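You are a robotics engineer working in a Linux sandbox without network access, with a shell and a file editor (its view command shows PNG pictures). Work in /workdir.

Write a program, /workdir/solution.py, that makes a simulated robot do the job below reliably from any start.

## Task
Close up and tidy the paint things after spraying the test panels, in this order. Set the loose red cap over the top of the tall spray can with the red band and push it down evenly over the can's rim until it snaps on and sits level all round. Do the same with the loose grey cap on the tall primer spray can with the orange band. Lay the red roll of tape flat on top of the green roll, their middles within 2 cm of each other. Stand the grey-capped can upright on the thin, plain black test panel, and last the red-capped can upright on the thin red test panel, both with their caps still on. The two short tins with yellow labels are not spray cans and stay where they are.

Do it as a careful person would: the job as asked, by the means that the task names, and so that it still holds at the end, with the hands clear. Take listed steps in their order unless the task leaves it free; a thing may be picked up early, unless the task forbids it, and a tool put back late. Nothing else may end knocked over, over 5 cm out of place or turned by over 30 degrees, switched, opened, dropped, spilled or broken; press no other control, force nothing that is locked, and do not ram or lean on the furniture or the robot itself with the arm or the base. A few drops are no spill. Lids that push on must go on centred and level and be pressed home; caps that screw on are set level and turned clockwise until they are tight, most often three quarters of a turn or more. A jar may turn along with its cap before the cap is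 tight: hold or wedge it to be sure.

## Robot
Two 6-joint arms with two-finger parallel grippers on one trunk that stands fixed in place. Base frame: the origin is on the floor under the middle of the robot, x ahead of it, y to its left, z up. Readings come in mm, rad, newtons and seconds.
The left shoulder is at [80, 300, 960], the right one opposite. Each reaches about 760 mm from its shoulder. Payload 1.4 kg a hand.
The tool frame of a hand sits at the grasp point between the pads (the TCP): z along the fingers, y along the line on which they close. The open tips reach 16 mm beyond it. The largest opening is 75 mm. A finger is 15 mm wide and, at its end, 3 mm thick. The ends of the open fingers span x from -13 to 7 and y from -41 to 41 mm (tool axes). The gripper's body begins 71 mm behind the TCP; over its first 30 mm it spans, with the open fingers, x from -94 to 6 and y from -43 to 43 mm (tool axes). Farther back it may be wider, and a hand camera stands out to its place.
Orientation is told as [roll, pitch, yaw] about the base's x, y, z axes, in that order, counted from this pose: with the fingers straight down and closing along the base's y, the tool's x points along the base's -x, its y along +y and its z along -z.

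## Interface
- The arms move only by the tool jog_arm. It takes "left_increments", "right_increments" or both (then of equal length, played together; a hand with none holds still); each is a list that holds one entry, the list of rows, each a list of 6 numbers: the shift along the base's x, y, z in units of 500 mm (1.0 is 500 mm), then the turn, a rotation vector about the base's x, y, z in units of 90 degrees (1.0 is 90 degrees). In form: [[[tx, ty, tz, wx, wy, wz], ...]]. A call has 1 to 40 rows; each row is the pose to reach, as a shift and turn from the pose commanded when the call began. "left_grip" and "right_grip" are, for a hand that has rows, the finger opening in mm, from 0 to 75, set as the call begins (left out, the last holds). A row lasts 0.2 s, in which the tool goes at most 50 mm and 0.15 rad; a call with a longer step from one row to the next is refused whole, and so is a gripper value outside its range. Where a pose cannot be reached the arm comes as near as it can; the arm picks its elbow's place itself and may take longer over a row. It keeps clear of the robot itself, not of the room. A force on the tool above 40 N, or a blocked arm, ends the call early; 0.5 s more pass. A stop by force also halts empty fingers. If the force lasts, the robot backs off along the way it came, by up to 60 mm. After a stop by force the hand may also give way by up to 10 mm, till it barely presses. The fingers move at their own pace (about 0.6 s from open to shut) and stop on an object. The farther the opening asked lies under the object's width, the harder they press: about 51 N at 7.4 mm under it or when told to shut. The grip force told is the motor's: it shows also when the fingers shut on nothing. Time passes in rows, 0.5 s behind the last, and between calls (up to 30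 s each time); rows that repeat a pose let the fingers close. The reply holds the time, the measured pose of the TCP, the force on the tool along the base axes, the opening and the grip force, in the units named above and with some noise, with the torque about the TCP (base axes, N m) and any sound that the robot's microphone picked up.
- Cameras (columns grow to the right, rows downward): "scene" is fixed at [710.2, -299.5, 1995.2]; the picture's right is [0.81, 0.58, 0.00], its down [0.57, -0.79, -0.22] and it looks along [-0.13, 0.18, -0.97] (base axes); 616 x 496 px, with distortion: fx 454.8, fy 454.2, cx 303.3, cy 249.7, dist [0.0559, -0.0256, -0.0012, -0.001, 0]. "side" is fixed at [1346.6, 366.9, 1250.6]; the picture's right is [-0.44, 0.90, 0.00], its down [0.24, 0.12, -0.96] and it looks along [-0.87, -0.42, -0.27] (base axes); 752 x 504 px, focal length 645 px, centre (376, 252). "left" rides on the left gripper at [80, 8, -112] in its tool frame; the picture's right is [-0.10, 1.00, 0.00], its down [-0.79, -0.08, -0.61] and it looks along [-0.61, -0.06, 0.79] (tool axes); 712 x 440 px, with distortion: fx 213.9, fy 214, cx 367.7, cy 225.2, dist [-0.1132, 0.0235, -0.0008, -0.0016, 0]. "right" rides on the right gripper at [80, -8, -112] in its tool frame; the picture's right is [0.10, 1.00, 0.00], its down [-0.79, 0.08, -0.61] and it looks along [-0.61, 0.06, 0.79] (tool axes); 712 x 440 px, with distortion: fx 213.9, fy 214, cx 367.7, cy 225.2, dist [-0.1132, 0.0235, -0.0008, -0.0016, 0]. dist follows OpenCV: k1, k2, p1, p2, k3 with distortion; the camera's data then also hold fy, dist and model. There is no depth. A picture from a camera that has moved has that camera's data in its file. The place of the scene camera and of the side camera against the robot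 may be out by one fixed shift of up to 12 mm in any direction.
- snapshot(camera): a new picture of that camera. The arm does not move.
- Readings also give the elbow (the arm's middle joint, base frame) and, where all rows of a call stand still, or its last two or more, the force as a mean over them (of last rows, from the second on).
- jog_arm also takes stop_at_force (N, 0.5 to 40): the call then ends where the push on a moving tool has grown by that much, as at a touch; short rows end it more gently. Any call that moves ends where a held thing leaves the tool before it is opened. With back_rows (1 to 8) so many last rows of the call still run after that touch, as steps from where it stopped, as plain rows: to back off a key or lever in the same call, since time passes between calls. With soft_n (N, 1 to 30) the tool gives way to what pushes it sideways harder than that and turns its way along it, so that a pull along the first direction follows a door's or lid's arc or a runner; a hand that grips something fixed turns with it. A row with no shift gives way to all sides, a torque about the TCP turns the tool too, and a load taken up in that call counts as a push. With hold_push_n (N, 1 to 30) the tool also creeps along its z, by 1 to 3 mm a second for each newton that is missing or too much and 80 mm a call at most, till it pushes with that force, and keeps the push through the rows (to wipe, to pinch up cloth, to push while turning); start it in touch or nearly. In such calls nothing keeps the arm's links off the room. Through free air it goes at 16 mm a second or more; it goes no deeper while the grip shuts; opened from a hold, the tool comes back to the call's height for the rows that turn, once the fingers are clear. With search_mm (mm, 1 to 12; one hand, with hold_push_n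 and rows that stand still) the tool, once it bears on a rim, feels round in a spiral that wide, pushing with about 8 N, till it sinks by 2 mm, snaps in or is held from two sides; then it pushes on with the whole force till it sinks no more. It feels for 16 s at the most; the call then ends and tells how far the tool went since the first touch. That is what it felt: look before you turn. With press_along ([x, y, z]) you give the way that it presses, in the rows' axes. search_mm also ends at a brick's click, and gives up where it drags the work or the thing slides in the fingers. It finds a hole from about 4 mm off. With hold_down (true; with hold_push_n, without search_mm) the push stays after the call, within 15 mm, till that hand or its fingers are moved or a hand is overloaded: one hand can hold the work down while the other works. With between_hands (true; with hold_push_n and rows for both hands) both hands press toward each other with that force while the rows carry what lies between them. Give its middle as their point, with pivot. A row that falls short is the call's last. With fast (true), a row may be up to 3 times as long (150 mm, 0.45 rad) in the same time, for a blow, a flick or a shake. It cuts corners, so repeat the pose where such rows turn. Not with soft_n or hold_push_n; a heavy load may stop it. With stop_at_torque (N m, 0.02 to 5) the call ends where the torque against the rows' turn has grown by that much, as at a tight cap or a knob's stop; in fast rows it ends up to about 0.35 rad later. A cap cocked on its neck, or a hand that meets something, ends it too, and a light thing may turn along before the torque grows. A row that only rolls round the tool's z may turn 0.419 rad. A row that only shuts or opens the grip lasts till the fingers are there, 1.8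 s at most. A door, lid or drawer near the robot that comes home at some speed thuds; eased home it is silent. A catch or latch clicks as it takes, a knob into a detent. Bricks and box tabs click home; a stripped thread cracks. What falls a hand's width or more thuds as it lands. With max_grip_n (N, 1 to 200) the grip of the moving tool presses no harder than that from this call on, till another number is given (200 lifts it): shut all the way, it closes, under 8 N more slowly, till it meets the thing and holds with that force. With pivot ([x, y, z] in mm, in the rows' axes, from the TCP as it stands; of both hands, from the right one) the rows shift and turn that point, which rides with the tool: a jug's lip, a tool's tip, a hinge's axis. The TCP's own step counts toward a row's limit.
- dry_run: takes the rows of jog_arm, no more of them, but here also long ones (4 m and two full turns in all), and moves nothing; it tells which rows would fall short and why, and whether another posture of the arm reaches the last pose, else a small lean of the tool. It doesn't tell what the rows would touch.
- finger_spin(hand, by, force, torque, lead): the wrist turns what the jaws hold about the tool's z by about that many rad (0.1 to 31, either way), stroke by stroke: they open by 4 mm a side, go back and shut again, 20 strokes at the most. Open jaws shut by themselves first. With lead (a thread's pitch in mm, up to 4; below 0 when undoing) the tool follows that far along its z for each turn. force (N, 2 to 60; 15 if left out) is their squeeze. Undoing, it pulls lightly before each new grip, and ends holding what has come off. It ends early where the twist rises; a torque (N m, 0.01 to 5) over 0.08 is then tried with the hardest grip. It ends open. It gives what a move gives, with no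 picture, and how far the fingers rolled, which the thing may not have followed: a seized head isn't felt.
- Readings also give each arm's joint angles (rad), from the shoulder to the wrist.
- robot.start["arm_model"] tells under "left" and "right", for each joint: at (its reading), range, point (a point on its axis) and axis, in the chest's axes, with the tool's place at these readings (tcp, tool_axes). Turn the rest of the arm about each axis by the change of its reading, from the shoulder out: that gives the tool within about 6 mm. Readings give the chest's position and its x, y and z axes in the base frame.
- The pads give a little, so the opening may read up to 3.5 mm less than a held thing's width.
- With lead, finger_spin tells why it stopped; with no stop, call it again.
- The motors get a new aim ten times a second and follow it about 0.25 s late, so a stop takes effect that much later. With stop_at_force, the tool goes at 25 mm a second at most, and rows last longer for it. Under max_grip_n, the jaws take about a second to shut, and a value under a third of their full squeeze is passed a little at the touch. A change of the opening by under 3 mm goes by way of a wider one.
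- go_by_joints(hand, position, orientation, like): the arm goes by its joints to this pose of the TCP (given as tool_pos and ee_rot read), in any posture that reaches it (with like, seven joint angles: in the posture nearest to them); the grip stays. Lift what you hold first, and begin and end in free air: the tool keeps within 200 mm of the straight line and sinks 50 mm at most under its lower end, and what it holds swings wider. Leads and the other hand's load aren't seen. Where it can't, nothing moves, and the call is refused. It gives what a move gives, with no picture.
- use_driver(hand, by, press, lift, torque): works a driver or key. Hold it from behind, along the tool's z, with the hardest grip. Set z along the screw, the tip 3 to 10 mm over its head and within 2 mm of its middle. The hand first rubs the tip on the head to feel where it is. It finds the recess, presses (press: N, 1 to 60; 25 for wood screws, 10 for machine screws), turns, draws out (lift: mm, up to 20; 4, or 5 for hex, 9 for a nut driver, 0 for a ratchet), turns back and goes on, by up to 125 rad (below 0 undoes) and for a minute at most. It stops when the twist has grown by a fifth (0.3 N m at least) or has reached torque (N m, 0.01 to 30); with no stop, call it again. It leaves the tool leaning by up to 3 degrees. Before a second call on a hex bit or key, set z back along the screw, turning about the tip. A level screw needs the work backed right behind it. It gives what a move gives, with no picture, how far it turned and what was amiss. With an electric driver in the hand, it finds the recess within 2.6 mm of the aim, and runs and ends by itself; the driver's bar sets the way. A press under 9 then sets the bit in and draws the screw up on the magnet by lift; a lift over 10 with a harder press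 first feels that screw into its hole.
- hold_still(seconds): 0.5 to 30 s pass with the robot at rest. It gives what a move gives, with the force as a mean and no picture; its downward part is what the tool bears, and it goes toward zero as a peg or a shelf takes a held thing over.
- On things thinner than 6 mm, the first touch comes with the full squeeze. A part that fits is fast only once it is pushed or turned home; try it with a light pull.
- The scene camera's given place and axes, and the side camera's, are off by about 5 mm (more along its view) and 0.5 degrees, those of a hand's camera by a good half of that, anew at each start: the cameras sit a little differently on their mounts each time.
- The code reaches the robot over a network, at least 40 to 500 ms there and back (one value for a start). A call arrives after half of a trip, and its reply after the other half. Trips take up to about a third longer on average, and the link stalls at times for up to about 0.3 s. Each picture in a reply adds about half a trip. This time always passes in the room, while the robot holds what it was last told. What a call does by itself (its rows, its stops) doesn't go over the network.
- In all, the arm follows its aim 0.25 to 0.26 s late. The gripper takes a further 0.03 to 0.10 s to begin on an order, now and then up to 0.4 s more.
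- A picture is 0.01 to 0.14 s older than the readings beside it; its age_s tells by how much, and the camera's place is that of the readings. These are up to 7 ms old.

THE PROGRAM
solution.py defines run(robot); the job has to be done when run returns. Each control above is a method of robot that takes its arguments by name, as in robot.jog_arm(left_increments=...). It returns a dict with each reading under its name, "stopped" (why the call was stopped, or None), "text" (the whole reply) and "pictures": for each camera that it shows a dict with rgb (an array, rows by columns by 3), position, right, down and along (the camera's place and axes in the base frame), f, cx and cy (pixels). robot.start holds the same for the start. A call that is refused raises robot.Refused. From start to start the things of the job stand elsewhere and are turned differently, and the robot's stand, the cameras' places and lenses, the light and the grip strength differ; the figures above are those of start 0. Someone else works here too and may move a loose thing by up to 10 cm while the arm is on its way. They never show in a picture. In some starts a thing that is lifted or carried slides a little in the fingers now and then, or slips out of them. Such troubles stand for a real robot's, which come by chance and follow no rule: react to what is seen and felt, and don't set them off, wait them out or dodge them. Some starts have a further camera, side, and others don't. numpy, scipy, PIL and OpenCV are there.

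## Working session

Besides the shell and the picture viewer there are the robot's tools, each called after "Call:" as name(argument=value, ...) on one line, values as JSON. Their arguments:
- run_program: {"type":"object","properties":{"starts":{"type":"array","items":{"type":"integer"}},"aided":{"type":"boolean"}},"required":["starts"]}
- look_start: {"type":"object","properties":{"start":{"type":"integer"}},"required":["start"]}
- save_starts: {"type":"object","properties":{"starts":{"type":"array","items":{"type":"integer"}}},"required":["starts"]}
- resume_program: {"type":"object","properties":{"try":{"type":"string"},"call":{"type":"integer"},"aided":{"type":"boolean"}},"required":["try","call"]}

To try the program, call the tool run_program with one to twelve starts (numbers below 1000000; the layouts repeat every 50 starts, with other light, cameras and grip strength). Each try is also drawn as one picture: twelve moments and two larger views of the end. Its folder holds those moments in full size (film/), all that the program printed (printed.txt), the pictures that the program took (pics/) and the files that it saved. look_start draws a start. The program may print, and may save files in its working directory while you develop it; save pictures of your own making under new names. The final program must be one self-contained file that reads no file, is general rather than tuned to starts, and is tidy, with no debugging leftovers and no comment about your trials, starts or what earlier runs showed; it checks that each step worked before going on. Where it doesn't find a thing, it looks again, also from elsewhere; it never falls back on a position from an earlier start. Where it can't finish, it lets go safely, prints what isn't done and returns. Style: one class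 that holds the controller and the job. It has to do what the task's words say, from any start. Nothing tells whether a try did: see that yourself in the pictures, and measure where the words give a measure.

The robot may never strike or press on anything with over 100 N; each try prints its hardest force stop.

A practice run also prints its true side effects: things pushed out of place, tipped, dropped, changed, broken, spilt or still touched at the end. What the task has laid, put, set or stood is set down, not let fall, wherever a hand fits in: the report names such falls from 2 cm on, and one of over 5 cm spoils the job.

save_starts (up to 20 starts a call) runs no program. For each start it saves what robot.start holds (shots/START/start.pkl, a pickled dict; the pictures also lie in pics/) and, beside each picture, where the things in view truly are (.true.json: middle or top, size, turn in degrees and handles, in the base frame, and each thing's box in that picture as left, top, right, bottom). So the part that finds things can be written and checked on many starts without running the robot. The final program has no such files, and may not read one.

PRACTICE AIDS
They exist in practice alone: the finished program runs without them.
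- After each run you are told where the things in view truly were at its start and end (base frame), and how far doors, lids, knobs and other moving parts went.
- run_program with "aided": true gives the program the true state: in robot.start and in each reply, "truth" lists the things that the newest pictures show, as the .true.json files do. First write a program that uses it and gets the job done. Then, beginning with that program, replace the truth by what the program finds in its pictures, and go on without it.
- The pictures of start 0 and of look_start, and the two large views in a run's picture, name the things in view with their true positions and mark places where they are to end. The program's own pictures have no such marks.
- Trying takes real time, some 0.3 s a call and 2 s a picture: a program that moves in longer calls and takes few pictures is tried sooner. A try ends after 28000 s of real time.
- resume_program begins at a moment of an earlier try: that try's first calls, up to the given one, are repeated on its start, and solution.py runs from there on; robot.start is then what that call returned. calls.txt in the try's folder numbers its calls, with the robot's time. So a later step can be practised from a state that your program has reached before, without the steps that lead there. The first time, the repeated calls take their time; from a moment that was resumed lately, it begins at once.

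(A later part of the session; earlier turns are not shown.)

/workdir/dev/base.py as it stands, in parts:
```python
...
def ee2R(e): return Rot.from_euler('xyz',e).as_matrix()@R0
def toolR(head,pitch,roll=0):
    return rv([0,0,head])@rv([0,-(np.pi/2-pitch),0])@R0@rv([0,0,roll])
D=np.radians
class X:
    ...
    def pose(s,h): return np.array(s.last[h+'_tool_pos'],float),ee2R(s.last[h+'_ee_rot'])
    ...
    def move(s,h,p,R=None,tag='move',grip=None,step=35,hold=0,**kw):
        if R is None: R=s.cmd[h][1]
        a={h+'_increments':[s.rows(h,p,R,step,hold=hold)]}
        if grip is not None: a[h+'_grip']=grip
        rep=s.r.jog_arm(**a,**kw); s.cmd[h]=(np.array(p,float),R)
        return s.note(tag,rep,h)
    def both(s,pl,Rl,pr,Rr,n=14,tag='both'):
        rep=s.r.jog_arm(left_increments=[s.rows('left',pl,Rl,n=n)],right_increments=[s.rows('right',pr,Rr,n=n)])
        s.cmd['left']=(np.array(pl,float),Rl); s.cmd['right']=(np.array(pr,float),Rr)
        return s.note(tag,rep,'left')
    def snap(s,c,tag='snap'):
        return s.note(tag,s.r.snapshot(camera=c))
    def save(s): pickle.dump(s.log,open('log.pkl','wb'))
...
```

View /workdir/view/a.png

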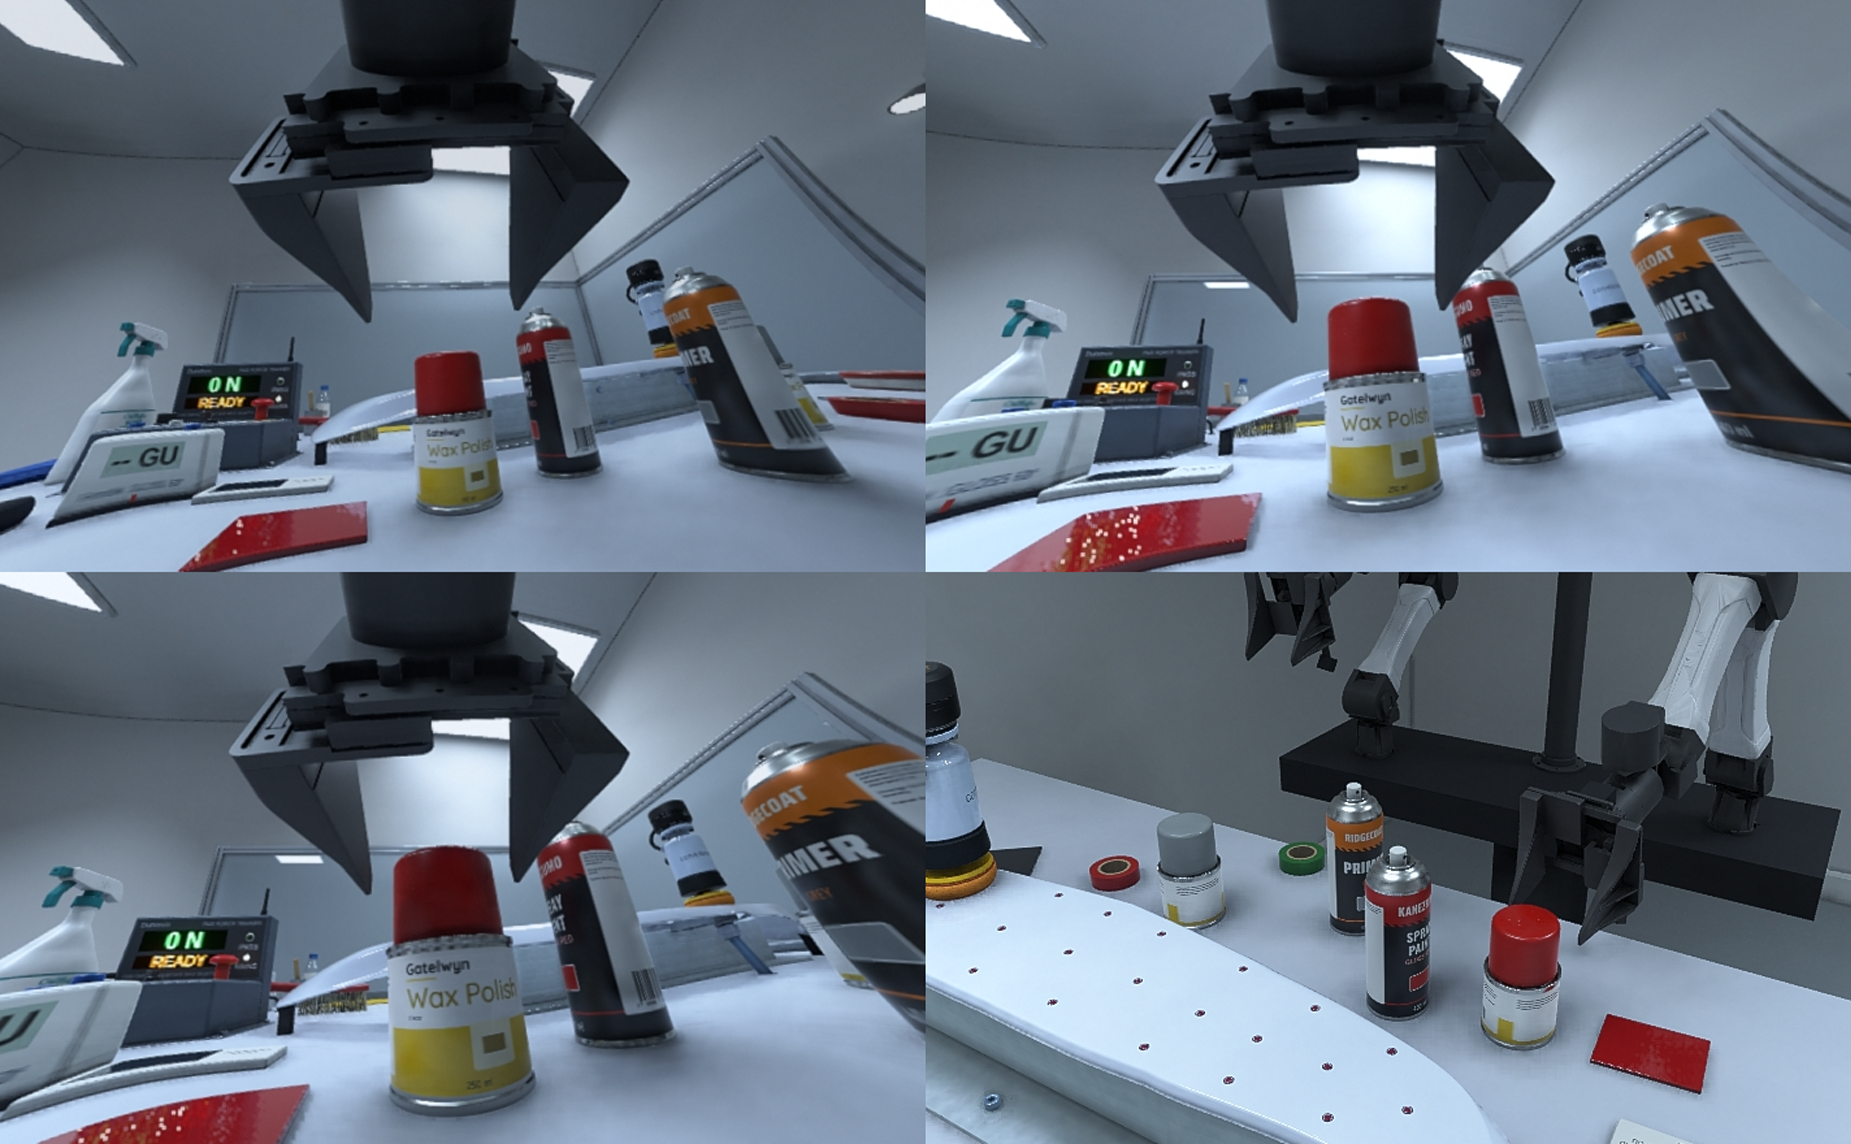

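```bash
cd /workdir; cat > dev/viz.py <<'E'
import numpy as np, cv2, pickle, sys
sys.path.insert(0,'/workdir/dev')
from base import *
class Cam:
    def __init__(s,p):
        s.p=np.array(p['position'],float); s.R=Rot.from_matrix(np.array([p['right'],p['down'],p['along']]).T).as_matrix()
        s.f=np.array([p['f'],p.get('fy',p['f'])]); s.c=np.array([p['cx'],p['cy']]); s.d=np.array(p.get('dist',np.zeros(5)),float); s.rgb=p['rgb']
    def pc(s,P):
        z=np.maximum(P[...,2],1e-3); x=P[...,0]/z;y=P[...,1]/z; r2=x*x+y*y;k1,k2,p1,p2,k3=s.d
        g=1+k1*r2+k2*r2**2+k3*r2**3
        return np.stack([x*g+2*p1*x*y+p2*(r2+2*x*x),y*g+p1*(r2+2*y*y)+2*p2*x*y],-1)*s.f+s.c
    def proj(s,P): return s.pc((np.array(P)-s.p)@s.R)
def circle(c,r,z,n=48):
    a=np.linspace(0,2*np.pi,n); return np.c_[c[0]+r*np.cos(a),c[1]+r*np.sin(a),np.full(n,z)]
def draw(im,uv,k,col,closed=False):
    uv=np.clip(uv,-3000,3000)
    cv2.polylines(im,[np.round(((uv+.5)*k-.5)*16).astype(np.int32)],closed,col,1,cv2.LINE_AA,4)
def overlay(cam,truth,k=2):
    im=cv2.resize(cam.rgb[...,::-1],None,fx=k,fy=k,interpolation=cv2.INTER_CUBIC)
    for o in truth:
        if o['name'] in('spray can','lid','small wax polish tin','insulating tape'):
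            if ((np.array(o['centre'])-cam.p)@cam.R)[2]<30: continue
            for z in o['foot_top_z']: draw(im,cam.proj(circle(o['centre'],o['size'][0]/2,z)),k,(0,255,0))
    return im
E
python3 -c "
import sys; sys.path.insert(0,'dev')
from viz import *
L=pickle.load(open('runs/003_start1/log.pkl','rb'))
T=L[0][1]['truth']
ims=[]
for tag,r in L[1:]:
    if 'left_tool_pos' in r: last=r
    for c,p in r['pictures'].items():
        cam=Cam(p)
        if c=='left':
            R=ee2R(last['left_ee_rot']); print((cam.p-last['left_tool_pos'])@R, (R.T@cam.R).T, p['age_s'])
            ims.append(overlay(cam,T)[::-1,::-1])
cv2.imwrite('view/a.png',np.vstack([ims[0],ims[2]]))
for s in range(6):
    st=pickle.load(open(f'shots/{s}/start.pkl','rb'))
    for h in ('left','right'):
        cam=Cam(st['pictures'][h]);R=ee2R(st[h+'_ee_rot']);print(h,(cam.p-st[h+'_tool_pos'])@R,(R.T@cam.R).T.ravel(),cam.f,cam.c,cam.d,cam.rgb.shape)
"
```

```text
[  80.12    8.01 -111.12] [[-0.1   1.    0.  ]
 [-0.79 -0.08 -0.61]
 [-0.61 -0.06  0.79]] 0.033
[  80.48    7.9  -111.15] [[-0.1   1.    0.  ]
 [-0.79 -0.08 -0.61]
 [-0.61 -0.06  0.79]] 0.039
[  80.46    7.68 -111.22] [[-0.1   1.    0.  ]
 [-0.79 -0.08 -0.61]
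 [-0.61 -0.06  0.79]] 0.019
left [  79.96    7.52 -111.22] [-0.1   1.   -0.   -0.79 -0.08 -0.61 -0.61 -0.06  0.79] [213.9 214. ] [367.7 225.2] [-0.11  0.02 -0.   -0.    0.  ] (440, 712, 3)
right [  79.82   -7.8  -111.56] [ 0.1   1.   -0.   -0.79  0.08 -0.61 -0.61  0.06  0.79] [213.9 214. ] [367.7 225.2] [-0.11  0.02 -0.   -0.    0.  ] (440, 712, 3)
left [  79.83    7.92 -111.09] [-0.1   1.    0.   -0.79 -0.08 -0.61 -0.61 -0.06  0.79] [213.9 214. ] [367.7 225.2] [-0.11  0.02 -0.   -0.    0.  ] (440, 712, 3)
right [  79.97   -7.53 -111.55] [ 0.1   1.    0.   -0.79  0.08 -0.61 -0.61  0.06  0.79] [213.9 214. ] [367.7 225.2] [-0.11  0.02 -0.   -0.    0.  ] (440, 712, 3)
left [  80.18    7.6  -111.16] [-0.1   1.    0.   -0.79 -0.08 -0.61 -0.61 -0.06  0.79] [213.9 214. ] [367.7 225.2] [-0.11  0.02 -0.   -0.    0.  ] (440, 712, 3)
right [  79.97   -7.85 -111.47] [ 0.1   1.    0.   -0.79  0.08 -0.61 -0.61  0.06  0.79] [213.9 214. ] [367.7 225.2] [-0.11  0.02 -0.   -0.    0.  ] (440, 712, 3)
left [  80.12    7.38 -111.21] [-0.1   1.    0.   -0.79 -0.07 -0.61 -0.61 -0.06  0.79] [213.9 214. ] [367.7 225.2] [-0.11  0.02 -0.   -0.    0.  ] (440, 712, 3)
right [  79.69   -7.73 -111.84] [ 0.1   1.    0.   -0.79  0.08 -0.61 -0.61  0.06  0.79] [213.9 214. ] [367.7 225.2] [-0.11  0.02 -0.   -0.    0.  ] (440, 712, 3)
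left [  79.63    7.92 -110.82] [-0.1   1.    0.   -0.79 -0.08 -0.61 -0.61 -0.06  0.79] [213.9 214. ] [367.7 225.2] [-0.11  0.02 -0.   -0.    0.  ] (440, 712, 3)
right [  80.3    -7.77 -111.88] [ 0.1   1.    0.   -0.79  0.08 -0.61 -0.61  0.06  0.79] [213.9 214. ] [367.7 225.2] [-0.11  0.02 -0.   -0.    0.  ] (440, 712, 3)
left [  80.54    7.62 -111.26] [-0.1   1.    0.   -0.79 -0.08 -0.61 -0.61 -0.06  0.79] [213.9 214. ] [367.7 225.2] [-0.11  0.02 -0.   -0.    0.  ] (440, 712, 3)
right [  80.03   -7.48 -111.46] [ 0.1   1.    0.   -0.79  0.08 -0.61 -0.61  0.06  0.79] [213.9 214. ] [367.7 225.2] [-0.11  0.02 -0.   -0.    0.  ] (440, 712, 3)
```

View /workdir/view/a.png

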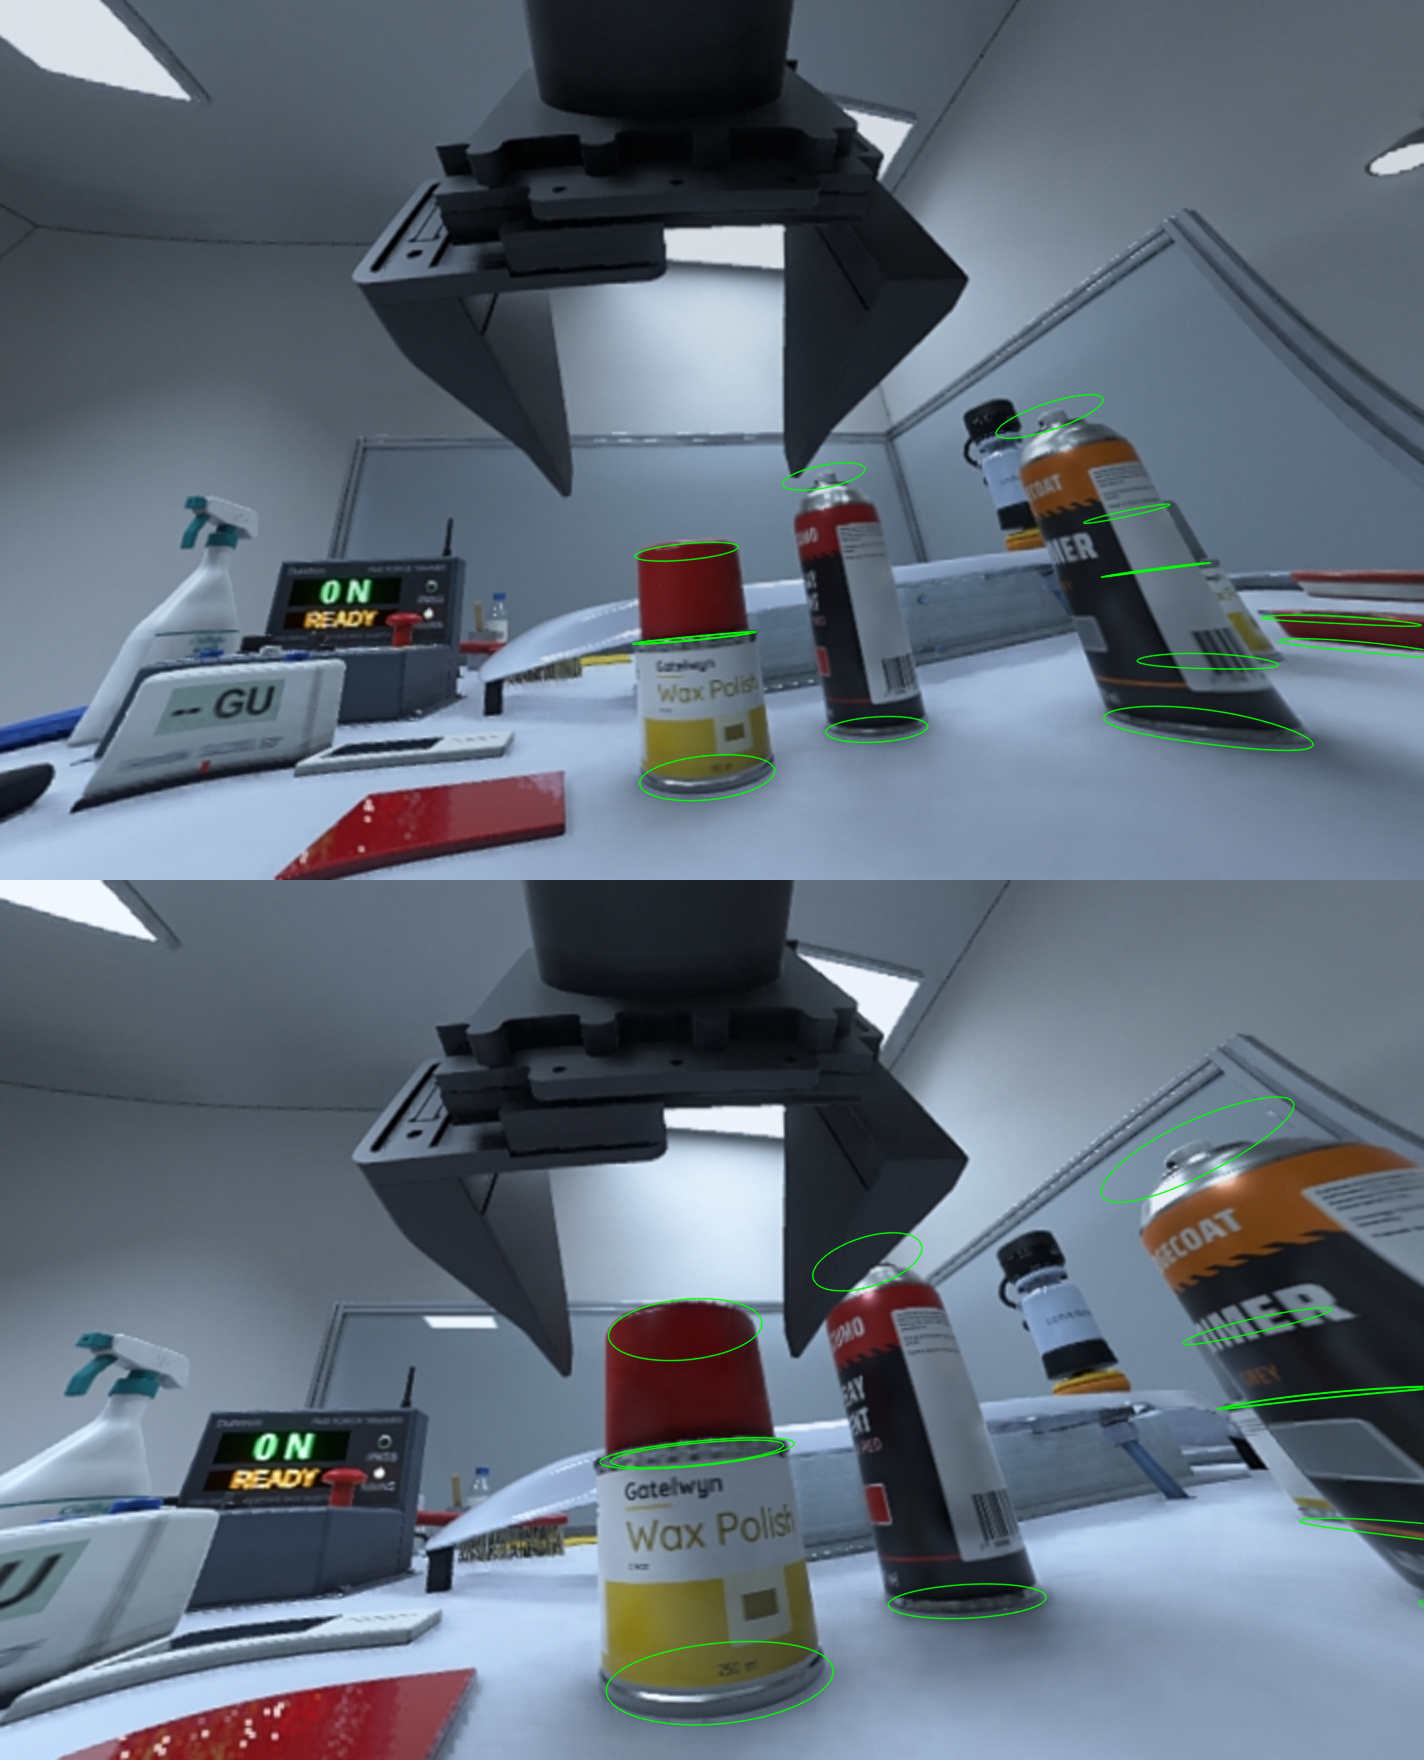

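```bash
cd /workdir; cat > dev/e2.py <<'E'
def run(robot):
    x=X(robot)
    def rep_l(rep):
        for o in rep['truth']:
            if o['name'] in('lid','spray can') and o['centre'][1]>0: print('    ',o['name'],o['centre'],o['tilt'],o['foot_top_z'])
    try:
        T=robot.start['truth']
        lid=max([o for o in T if o['name']=='lid'],key=lambda o:o['centre'][1]); c=np.array(lid['centre'])
        can=max([o for o in T if o['name']=='spray can'],key=lambda o:o['centre'][1]); k=np.array(can['centre'])
        x.both([380,300,1000],toolR(0,D(90)),[380,-300,1000],toolR(0,D(90)),n=4)
        rep=x.both([340,300,1080],toolR(0,D(20)),[340,-300,1080],toolR(0,D(20)))
        hd=np.arctan2(c[1]-300,c[0]-60); R=toolR(hd,D(12)); u=np.array([np.cos(hd),np.sin(hd),0])
        def goto(p,R,tag):
            x.move('left',p,R,hold=1,tag=tag)
            for i in range(2):
                e=p-x.pose('left')[0]
                if np.linalg.norm(e)<0.8: break
                x.move('left',x.cmd['left'][0]+e,R,hold=1,tag=' corr')
        x.move('left',c-u*120+[0,0,20],R)
        goto(c-u*60+[0,0,2],R,'pre')
        goto(c+[0,0,2],R,'at'); rep_l(x.snap('left'))
        x.move('left',x.cmd['left'][0],R,grip=0,hold=4,tag='close'); rep_l(x.snap('left'))
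        x.move('left',c+[0,0,125],R,tag='lift'); rep_l(x.snap('left'))
        hd=np.arctan2(k[1]-300,k[0]-60); R=toolR(hd,D(12))
        goto(np.r_[k[:2],1075],R,'over'); rep_l(x.snap('left')); x.snap('side')
        goto(np.r_[k[:2],1045],R,'over'); rep_l(x.snap('left'))
        for i in range(12):
            rep=x.move('left',x.cmd['left'][0]+[0,0,-4],R,hold=2,tag='down')
            if 'sound' in rep['text'] or 'click' in rep['text']: print(rep['text'])
            if i>2: rep_l(x.snap('left'))
            if rep['stopped']: break
        x.snap('side')
    finally: x.save()
E
cat dev/base.py dev/e2.py > solution.py
```

```text
(no output)
```

Call:
run_program(starts=[1], aided=true)

```text
start 1: the program ran to its end; ended at 46 s after 45 calls; force stops 0; side effects: spray paint/cap is still touched; picture: runs/004_start1/film.png
truly, at the start (base frame, mm): spray can middle [645.0, 77.0, 939.0], turned 166.0 degrees; spray can middle [536.0, -41.0, 939.0], turned 149.0 degrees; insulating tape middle [606.0, -368.0, 859.0], turned -24.0 degrees; insulating tape middle [452.0, -180.0, 859.0], turned -180.0 degrees; paint test panel middle [657.0, -519.0, 852.0], turned 40.0 degrees; paint test panel middle [595.0, 325.0, 852.0], turned -85.0 degrees; small wax polish tin middle [620.0, -220.0, 886.0], turned -90.0 degrees; small wax polish tin middle [620.0, 200.0, 886.0], turned -90.0 degrees; lid middle [620.0, -220.0, 948.0], turned -90.0 degrees; lid middle [620.0, 200.0, 948.0], turned -90.0 degrees; calibration tile middle [720.0, 390.0, 854.0], turned -88.0 degrees; read button middle [735.0, 492.0, 919.0], slid to -0.0 (shut 0.0, open 3.0); gloss meter middle [735.0, 520.0, 883.0], turned -90.0 degrees; orange polishing pad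 middle [826.0, -346.0, 969.0], turned -90.0 degrees; yellow backing plate middle [826.0, -346.0, 985.0], turned to 0.0 degrees (shut 0.0, open 360.0)
truly, at the end (base frame, mm): spray can middle [649.0, 75.0, 941.0], turned 166.0 degrees; spray can middle [536.0, -41.0, 939.0], turned 149.0 degrees; insulating tape middle [606.0, -368.0, 859.0], turned -24.0 degrees; insulating tape middle [452.0, -180.0, 859.0], turned -180.0 degrees; paint test panel middle [657.0, -519.0, 852.0], turned 40.0 degrees; paint test panel middle [595.0, 325.0, 852.0], turned -85.0 degrees; lid middle [651.0, 74.0, 1028.0], turned -101.0 degrees; small wax polish tin middle [620.0, 200.0, 886.0], turned -90.0 degrees; lid middle [620.0, -220.0, 948.0], turned -90.0 degrees; small wax polish tin middle [620.0, -220.0, 886.0], turned -90.0 degrees; calibration tile middle [720.0, 390.0, 854.0], turned -88.0 degrees; read button middle [735.0, 492.0, 919.0], slid to -0.0 (shut 0.0, open 3.0)
truly, parts that move: read button slides from 0 (shut) to 3 (open) mm: -0 at the start, -0 to -0 on the way, -0 at the end; yellow backing plate turns from 0 (shut) to 360 (open) degrees: 0 at the start, 0 to 0 on the way, 0 at the end; clear button slides from 0 (shut) to 3 (open) mm: -0 at the start, -0 to -0 on the way, -0 at the end; emergency stop slides from 0 (shut) to 6 (open) mm: 0 at the start, 0 to 0 on the way, 0 at the end
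None []
     spray can [645.0, 77.0, 939.0] 0 [850.0, 1029.0]
     lid [645.0, 77.0, 1043.0] 0 [1017.0, 1069.0]
down t 27.9 left p [ 646.    77.  1040.1] err [-0.2  1.6  6.1] [-0.15  0.08  0.2 ] F [-0.4, -0.1, 1.3] w 63.9 56.5 None []
down t 29.2 left p [ 645.7   77.1 1036.7] err [-0.5  1.7  6.7] [-0.19 -0.03  0.2 ] F [0.1, 0.5, 2.4] w 63.9 56.9 None []
down t 30.5 left p [ 646.2   76.7 1033. ] err [0.  1.3 7. ] [-0.19 -0.03  0.2 ] F [0.6, 0.0, 2.8] w 63.9 57.1 None []
down t 31.9 left p [ 645.8   76.5 1029.2] err [-0.4  1.1  7.2] [-0.19 -0.03  0.2 ] F [-0.8, 0.5, 2.3] w 63.9 57.6 None []
     spray can [645.0, 77.0, 939.0] 0 [850.0, 1029.0]
     lid [646.0, 77.0, 1029.0] 0 [1003.0, 1054.0]
down t 33.5 left p [ 645.4   77.  1025.4] err [-0.8  1.6  7.4] [-0.19 -0.03  0.2 ] F [0.0, 0.3, 2.4] w 63.9 57.2 None []
     spray can [645.0, 77.0, 939.0] 0 [850.0, 1029.0]
     lid [646.0, 77.0, 1024.0] 0 [998.0, 1050.0]
down t 35.1 left p [ 645.4   76.5 1025.1] err [-0.8  1.1 11.1] [-0.31 -0.29  0.09] F [-0.3, 0.2, 2.4] w 63.9 56.9 None []
     spray can [645.0, 77.0, 939.0] 0 [850.0, 1029.0]
     lid [646.0, 77.0, 1024.0] 0 [998.0, 1050.0]
down t 36.7 left p [ 646.    76.2 1025.3] err [-0.2  0.8 15.3] [-0.54 -0.94  0.14] F [-0.9, 0.8, 3.0] w 63.9 57.2 None []
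     spray can [646.0, 77.0, 940.0] 0 [850.0, 1029.0]
     lid [646.0, 76.0, 1025.0] 1 [999.0, 1051.0]
down t 38.4 left p [ 646.9   75.6 1025.8] err [ 0.7  0.2 19.8] [-0.81 -1.63  0.09] F [-1.1, 0.8, 3.4] w 63.9 57.0 None []
     spray can [646.0, 76.0, 940.0] 1 [850.0, 1030.0]
     lid [647.0, 76.0, 1026.0] 2 [999.0, 1052.0]
down t 40.0 left p [ 648.    75.4 1026.3] err [ 1.8  0.  24.3] [-1.1  -2.38  0.09] F [-0.3, 0.4, 4.9] w 63.9 57.1 None []
     spray can [647.0, 76.0, 940.0] 1 [850.0, 1030.0]
     lid [648.0, 75.0, 1026.0] 3 [999.0, 1054.0]
down t 41.6 left p [ 648.5   74.6 1026.9] err [ 2.3 -0.8 28.9] [-1.35 -3.14  0.08] F [-1.7, 1.6, 4.0] w 63.9 57.2 None []
     spray can [647.0, 76.0, 940.0] 1 [850.0, 1030.0]
     lid [649.0, 75.0, 1027.0] 3 [999.0, 1055.0]
down t 43.4 left p [ 649.4   74.4 1027.2] err [ 3.2 -1.  33.2] [-1.61 -3.78  0.09] F [-0.6, 1.2, 5.6] w 63.9 57.1 None []
     spray can [648.0, 76.0, 940.0] 2 [850.0, 1031.0]
     lid [650.0, 75.0, 1027.0] 4 [999.0, 1056.0]
down t 45.1 left p [ 650.9   74.3 1027.7] err [ 4.7 -1.1 37.7] [-1.91 -4.52  0.03] F [-1.3, 1.3, 4.2] w 63.9 56.9 None []
     spray can [649.0, 75.0, 941.0] 3 [850.0, 1031.0]
     lid [651.0, 74.0, 1028.0] 5 [1000.0, 1057.0]
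```

```bash
cd /workdir; d=$(ls -d runs/* | tail -1); echo $d; cat $d/printed.txt; ls $d/pics/*.png
```

```text
runs/004_start1
both t 1.5 left p [379.2 298.6 993.7] err [-0.8 -1.4 -6.3] [-0.11  0.97  0.  ] F [-3.0, -0.1, -3.4] w 75.0 0.1 None []
both t 5.0 left p [ 339.2  299.  1079.9] err [-0.8 -1.  -0.1] [ 0.    0.5  -0.29] F [-0.2, 1.2, -0.5] w 75.0 0.0 None []
move t 7.1 left p [499.  223.6 965.8] err [-2.87  2.51 -2.2 ] [-0.21  0.58  0.3 ] F [-5.2, 1.9, 2.0] w 75.0 0.1 None []
pre t 8.4 left p [559.7 212.5 948. ] err [-1.23  1.95 -2.  ] [-0.24  0.47  0.25] F [-3.7, 1.4, 0.8] w 75.0 0.1 None []
 corr t 9.5 left p [561.7 210.2 951.5] err [-0.47  1.61 -0.5 ] [-0.3   0.07  0.19] F [-5.4, 0.5, 1.2] w 75.0 0.1 None []
 corr t 10.6 left p [561.7 210.  951.5] err [0.3  1.06 1.  ] [-0.3   0.07  0.19] F [-1.8, 1.5, 2.0] w 75.0 0.0 None []
at t 11.9 left p [619.9 201.3 954.9] err [-0.1  1.3  4.9] [-0.44 -0.66  0.13] F [-4.2, 0.9, 0.7] w 75.0 0.1 None []
 corr t 13.0 left p [619.5 200.4 947. ] err [-0.6  1.7  1.9] [-0.29  0.13  0.19] F [-3.6, 0.8, 1.1] w 75.0 0.0 None []
 corr t 14.1 left p [619.8 200.4 947.7] err [-0.8  2.1 -0.4] [-0.31  0.01  0.19] F [-4.0, 0.8, 0.0] w 75.0 0.0 None []
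     spray can [645.0, 77.0, 939.0] 0 [850.0, 1029.0]
     lid [620.0, 200.0, 948.0] 0 [922.0, 973.0]
close t 16.3 left p [619.7 200.1 947.7] err [-0.9  1.8 -0.4] [-0.14  0.04  0.17] F [-1.8, 1.3, -0.2] w 63.9 57.0 None []
     spray can [645.0, 77.0, 939.0] 0 [850.0, 1029.0]
     lid [620.0, 200.0, 948.0] 0 [922.0, 974.0]
lift t 18.1 left p [ 620.6  200.6 1062. ] err [  0.6   0.6 -11. ] [0.06 1.23 0.17] F [-2.6, 0.7, -3.4] w 63.9 57.2 None []
     spray can [645.0, 77.0, 939.0] 0 [850.0, 1029.0]
     lid [621.0, 200.0, 1062.0] 1 [1035.0, 1088.0]
over t 20.1 left p [ 642.1   79.6 1078.6] err [-2.9  2.6  3.6] [-0.27 -0.25  0.31] F [-5.4, 1.5, -1.3] w 63.9 56.5 None []
 corr t 21.3 left p [ 644.9   77.5 1074.1] err [-3.   3.1  2.7] [-0.15  0.08  0.14] F [-5.0, 3.2, -1.2] w 63.9 57.0 None []
 corr t 22.4 left p [ 645.8   77.1 1075.5] err [-2.2  3.2  3.2] [-0.19 -0.03  0.14] F [-5.0, 3.2, -1.7] w 63.9 57.0 None []
     spray can [645.0, 77.0, 939.0] 0 [850.0, 1029.0]
     lid [646.0, 77.0, 1075.0] 0 [1049.0, 1101.0]
over t 24.1 left p [ 644.5   78.  1052.4] err [-0.5  1.   7.4] [-0.23 -0.14  0.2 ] F [1.1, 1.2, 2.1] w 63.9 56.7 None []
 corr t 25.2 left p [ 644.3   77.6 1044.6] err [-1.2  1.6  7. ] [-0.19 -0.03  0.2 ] F [0.2, 0.7, 2.8] w 63.9 56.8 None []
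 corr t 26.3 left p [ 644.5   77.4 1043.7] err [-1.7  2.   5.7] [-0.15  0.08  0.2 ] F [-1.1, 0.7, 1.3] w 63.9 57.0 None []
     spray can [645.0, 77.0, 939.0] 0 [850.0, 1029.0]
     lid [645.0, 77.0, 1043.0] 0 [1017.0, 1069.0]
down t 27.9 left p [ 646.    77.  1040.1] err [-0.2  1.6  6.1] [-0.15  0.08  0.2 ] F [-0.4, -0.1, 1.3] w 63.9 56.5 None []
down t 29.2 left p [ 645.7   77.1 1036.7] err [-0.5  1.7  6.7] [-0.19 -0.03  0.2 ] F [0.1, 0.5, 2.4] w 63.9 56.9 None []
down t 30.5 left p [ 646.2   76.7 1033. ] err [0.  1.3 7. ] [-0.19 -0.03  0.2 ] F [0.6, 0.0, 2.8] w 63.9 57.1 None []
down t 31.9 left p [ 645.8   76.5 1029.2] err [-0.4  1.1  7.2] [-0.19 -0.03  0.2 ] F [-0.8, 0.5, 2.3] w 63.9 57.6 None []
     spray can [645.0, 77.0, 939.0] 0 [850.0, 1029.0]
     lid [646.0, 77.0, 1029.0] 0 [1003.0, 1054.0]
down t 33.5 left p [ 645.4   77.  1025.4] err [-0.8  1.6  7.4] [-0.19 -0.03  0.2 ] F [0.0, 0.3, 2.4] w 63.9 57.2 None []
     spray can [645.0, 77.0, 939.0] 0 [850.0, 1029.0]
     lid [646.0, 77.0, 1024.0] 0 [998.0, 1050.0]
down t 35.1 left p [ 645.4   76.5 1025.1] err [-0.8  1.1 11.1] [-0.31 -0.29  0.09] F [-0.3, 0.2, 2.4] w 63.9 56.9 None []
     spray can [645.0, 77.0, 939.0] 0 [850.0, 1029.0]
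     lid [646.0, 77.0, 1024.0] 0 [998.0, 1050.0]
down t 36.7 left p [ 646.    76.2 1025.3] err [-0.2  0.8 15.3] [-0.54 -0.94  0.14] F [-0.9, 0.8, 3.0] w 63.9 57.2 None []
     spray can [646.0, 77.0, 940.0] 0 [850.0, 1029.0]
     lid [646.0, 76.0, 1025.0] 1 [999.0, 1051.0]
down t 38.4 left p [ 646.9   75.6 1025.8] err [ 0.7  0.2 19.8] [-0.81 -1.63  0.09] F [-1.1, 0.8, 3.4] w 63.9 57.0 None []
     spray can [646.0, 76.0, 940.0] 1 [850.0, 1030.0]
     lid [647.0, 76.0, 1026.0] 2 [999.0, 1052.0]
down t 40.0 left p [ 648.    75.4 1026.3] err [ 1.8  0.  24.3] [-1.1  -2.38  0.09] F [-0.3, 0.4, 4.9] w 63.9 57.1 None []
     spray can [647.0, 76.0, 940.0] 1 [850.0, 1030.0]
     lid [648.0, 75.0, 1026.0] 3 [999.0, 1054.0]
down t 41.6 left p [ 648.5   74.6 1026.9] err [ 2.3 -0.8 28.9] [-1.35 -3.14  0.08] F [-1.7, 1.6, 4.0] w 63.9 57.2 None []
     spray can [647.0, 76.0, 940.0] 1 [850.0, 1030.0]
     lid [649.0, 75.0, 1027.0] 3 [999.0, 1055.0]
down t 43.4 left p [ 649.4   74.4 1027.2] err [ 3.2 -1.  33.2] [-1.61 -3.78  0.09] F [-0.6, 1.2, 5.6] w 63.9 57.1 None []
     spray can [648.0, 76.0, 940.0] 2 [850.0, 1031.0]
     lid [650.0, 75.0, 1027.0] 4 [999.0, 1056.0]
down t 45.1 left p [ 650.9   74.3 1027.7] err [ 4.7 -1.1 37.7] [-1.91 -4.52  0.03] F [-1.3, 1.3, 4.2] w 63.9 56.9 None []
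     spray can [649.0, 75.0, 941.0] 3 [850.0, 1031.0]
     lid [651.0, 74.0, 1028.0] 5 [1000.0, 1057.0]
runs/004_start1/pics/000_left.png
runs/004_start1/pics/000_right.png
runs/004_start1/pics/000_scene.png
runs/004_start1/pics/000_side.png
runs/004_start1/pics/012_left.png
runs/004_start1/pics/014_left.png
runs/004_start1/pics/017_left.png
runs/004_start1/pics/021_left.png
runs/004_start1/pics/022_side.png
runs/004_start1/pics/027_left.png
runs/004_start1/pics/033_left.png
runs/004_start1/pics/035_left.png
runs/004_start1/pics/038_left.png
runs/004_start1/pics/040_left.png
runs/004_start1/pics/042_left.png
runs/004_start1/pics/044_left.png
runs/004_start1/pics/047_left.png
runs/004_start1/pics/049_left.png
runs/004_start1/pics/051_left.png
runs/004_start1/pics/052_side.png
```

```bash
cd /workdir; python3 -c "
import cv2,numpy as np
d='runs/004_start1/pics/'
ims=[cv2.resize(cv2.imread(d+n)[::-1,::-1][150:440,200:500],None,fx=2,fy=2,interpolation=cv2.INTER_CUBIC) for n in ('012_left.png','014_left.png','021_left.png','027_left.png','035_left.png','051_left.png')]
g=np.vstack([np.hstack(ims[:3]),np.hstack(ims[3:])])
cv2.imwrite('view/a.png',g)
"; cat runs/004_start1/calls.txt | tr '\n' ';'; python3 -c "
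import pickle,numpy as np
np.set_printoptions(precision=3,suppress=True)
L=pickle.load(open('/workdir/runs/004_start1/log.pkl','rb'))
for t,r in L:
    if t=='down': print(r['left_joint angles'],r['left_wrist_force'],r['left_wrist_torque'])
print([r for t,r in L if t=='down'][-1]['text'])
"
```

```text
1 1.5 s jog_arm;2 5.0 s jog_arm;3 7.1 s jog_arm;4 8.4 s jog_arm;5 9.5 s jog_arm;6 10.6 s jog_arm;7 11.9 s jog_arm;8 13.0 s jog_arm;9 14.1 s jog_arm;10 14.3 s snapshot;11 16.3 s jog_arm;12 16.5 s snapshot;13 18.1 s jog_arm;14 18.3 s snapshot;15 20.1 s jog_arm;16 21.3 s jog_arm;17 22.4 s jog_arm;18 22.6 s snapshot;19 22.9 s snapshot;20 24.1 s jog_arm;21 25.2 s jog_arm;22 26.3 s jog_arm;23 26.5 s snapshot;24 27.9 s jog_arm;25 29.2 s jog_arm;26 30.5 s jog_arm;27 31.9 s jog_arm;28 32.0 s snapshot;29 33.5 s jog_arm;30 33.7 s snapshot;31 35.1 s jog_arm;32 35.3 s snapshot;33 36.7 s jog_arm;34 36.9 s snapshot;35 38.4 s jog_arm;36 38.5 s snapshot;37 40.0 s jog_arm;38 40.1 s snapshot;39 41.6 s jog_arm;40 42.0 s snapshot;41 43.4 s jog_arm;42 43.7 s snapshot;43 45.1 s jog_arm;44 45.3 s snapshot;45 45.6 s snapshot;[0.363, 0.536, 0.0, 1.491, -0.244, 1.573, 0.003] [-0.4, -0.1, 1.3] [0.04, 0.09, -0.04]
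[0.365, 0.538, 0.0, 1.503, -0.262, 1.573, 0.003] [0.1, 0.5, 2.4] [0.05, 0.05, 0.0]
[0.365, 0.543, 0.0, 1.511, -0.276, 1.573, 0.003] [0.6, 0.0, 2.8] [0.03, 0.06, 0.0]
[0.365, 0.546, 0.0, 1.522, -0.288, 1.573, 0.003] [-0.8, 0.5, 2.3] [0.05, 0.09, 0.01]
[0.365, 0.548, 0.0, 1.534, -0.302, 1.573, 0.003] [0.0, 0.3, 2.4] [0.03, 0.06, 0.01]
[0.365, 0.548, 0.0, 1.541, -0.316, 1.573, 0.003] [-0.3, 0.2, 2.4] [0.07, 0.13, -0.06]
[0.365, 0.55, 0.0, 1.548, -0.335, 1.573, 0.003] [-0.9, 0.8, 3.0] [0.09, 0.16, -0.01]
[0.365, 0.552, 0.0, 1.555, -0.358, 1.573, 0.003] [-1.1, 0.8, 3.4] [0.07, 0.22, -0.02]
[0.365, 0.553, 0.0, 1.562, -0.38, 1.573, 0.003] [-0.3, 0.4, 4.9] [0.07, 0.19, 0.04]
[0.367, 0.557, 0.0, 1.569, -0.405, 1.573, 0.003] [-1.7, 1.6, 4.0] [0.05, 0.16, 0.0]
[0.367, 0.559, 0.0, 1.576, -0.426, 1.573, 0.003] [-0.6, 1.2, 5.6] [0.09, 0.24, -0.01]
[0.365, 0.564, 0.0, 1.58, -0.449, 1.573, 0.003] [-1.3, 1.3, 4.2] [0.08, 0.22, 0.02]
t: 45.1
left_tool_pos: [650.9, 74.3, 1027.7]
left_ee_rot: [-0.025, -1.447, -0.339]
left_wrist_force: [-1.3, 1.3, 4.2]
left_mean force: [-1.6, 0.66, 5.34]
left_wrist_torque: [0.08, 0.22, 0.02]
left_gripper_width: 63.9
left_grip_force: 56.9
left_joint angles: [0.365, 0.564, 0.0, 1.58, -0.449, 1.573, 0.003]
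left_elbow: [211.7, 240.9, 1180.2]
right_tool_pos: [339.6, -299.8, 1079.7]
right_ee_rot: [-0.007, -1.22, 0.007]
right_wrist_force: [0.3, -0.2, 1.5]
right_mean force: [0.58, 0.78, 0.93]
right_wrist_torque: [-0.04, 0.06, 0.02]
right_gripper_width: 74.9
right_grip_force: 0.1
right_joint angles: [0.002, -0.829, 0.0, 2.379, 0.372, 1.573, -0.002]
right_elbow: [-114.1, -302.2, 1138.3]
left joints allow a turn about the tool's z of: [1.92, -1.92]
chest position: [-0.1, -0.0, 960.2]
chest axes: [[1.0, 0.0, 0.0001], [0.0, 1.0, 0.0], [-0.0001, 0.0, 1.0]]
```

View /workdir/view/a.png

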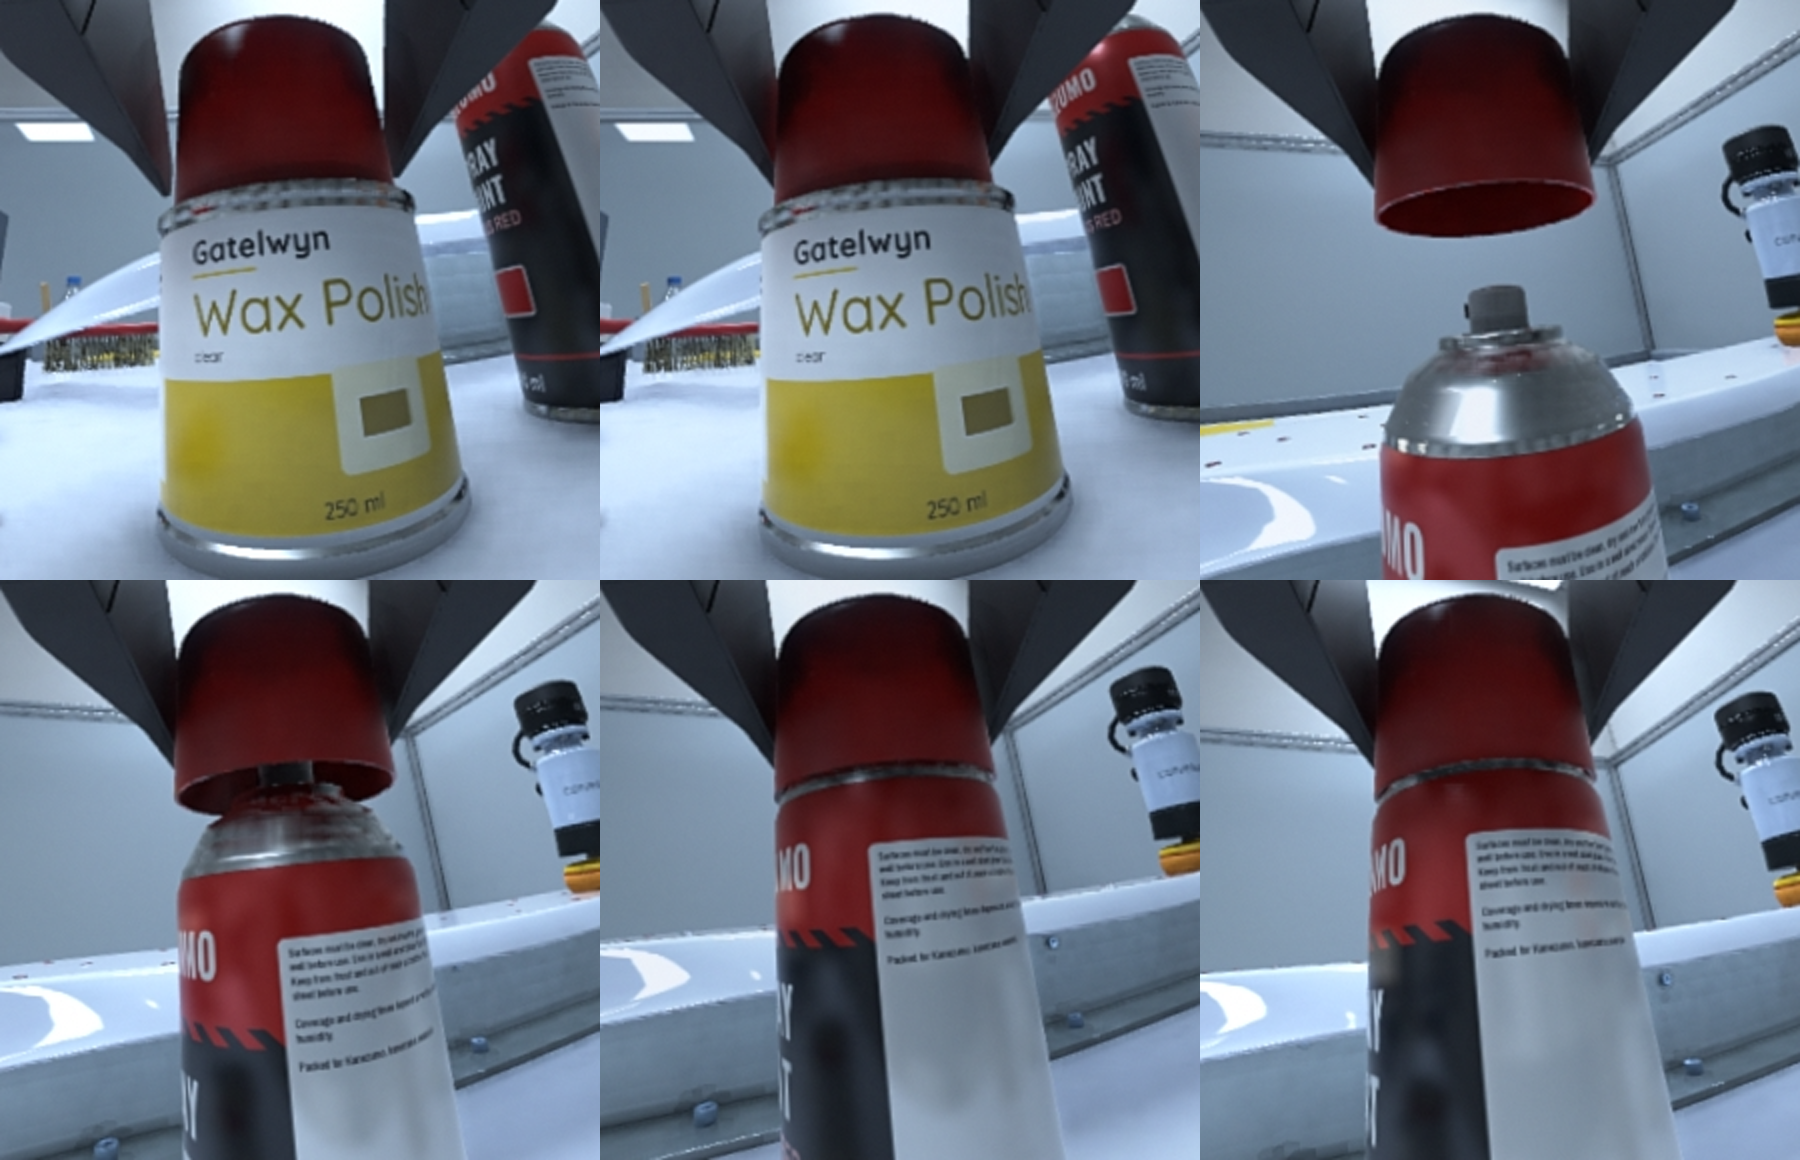

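```bash
cd /workdir; cat > dev/e3.py <<'E'
def run(robot):
    x=X(robot)
    def rep_l(rep):
        for o in rep['truth']:
            if o['name'] in('lid','spray can') and o['centre'][1]>0: print('    ',o['name'],o['centre'],o['tilt'],o['foot_top_z'])
    try:
        for F in (8,15,22,30,30):
            rep=x.move('left',x.cmd['left'][0],hold=9,tag=f'push{F}',hold_push_n=F,press_along=[0,0,-1],hold_down=True)
            print([l for l in rep['text'].split('\n') if not l.startswith(('right','chest','left_elb','left_grip'))])
            rep_l(x.snap('left'))
        x.snap('side')
    finally: x.save()
E
cat dev/base.py dev/e3.py > solution.py
```

```text
(no output)
```

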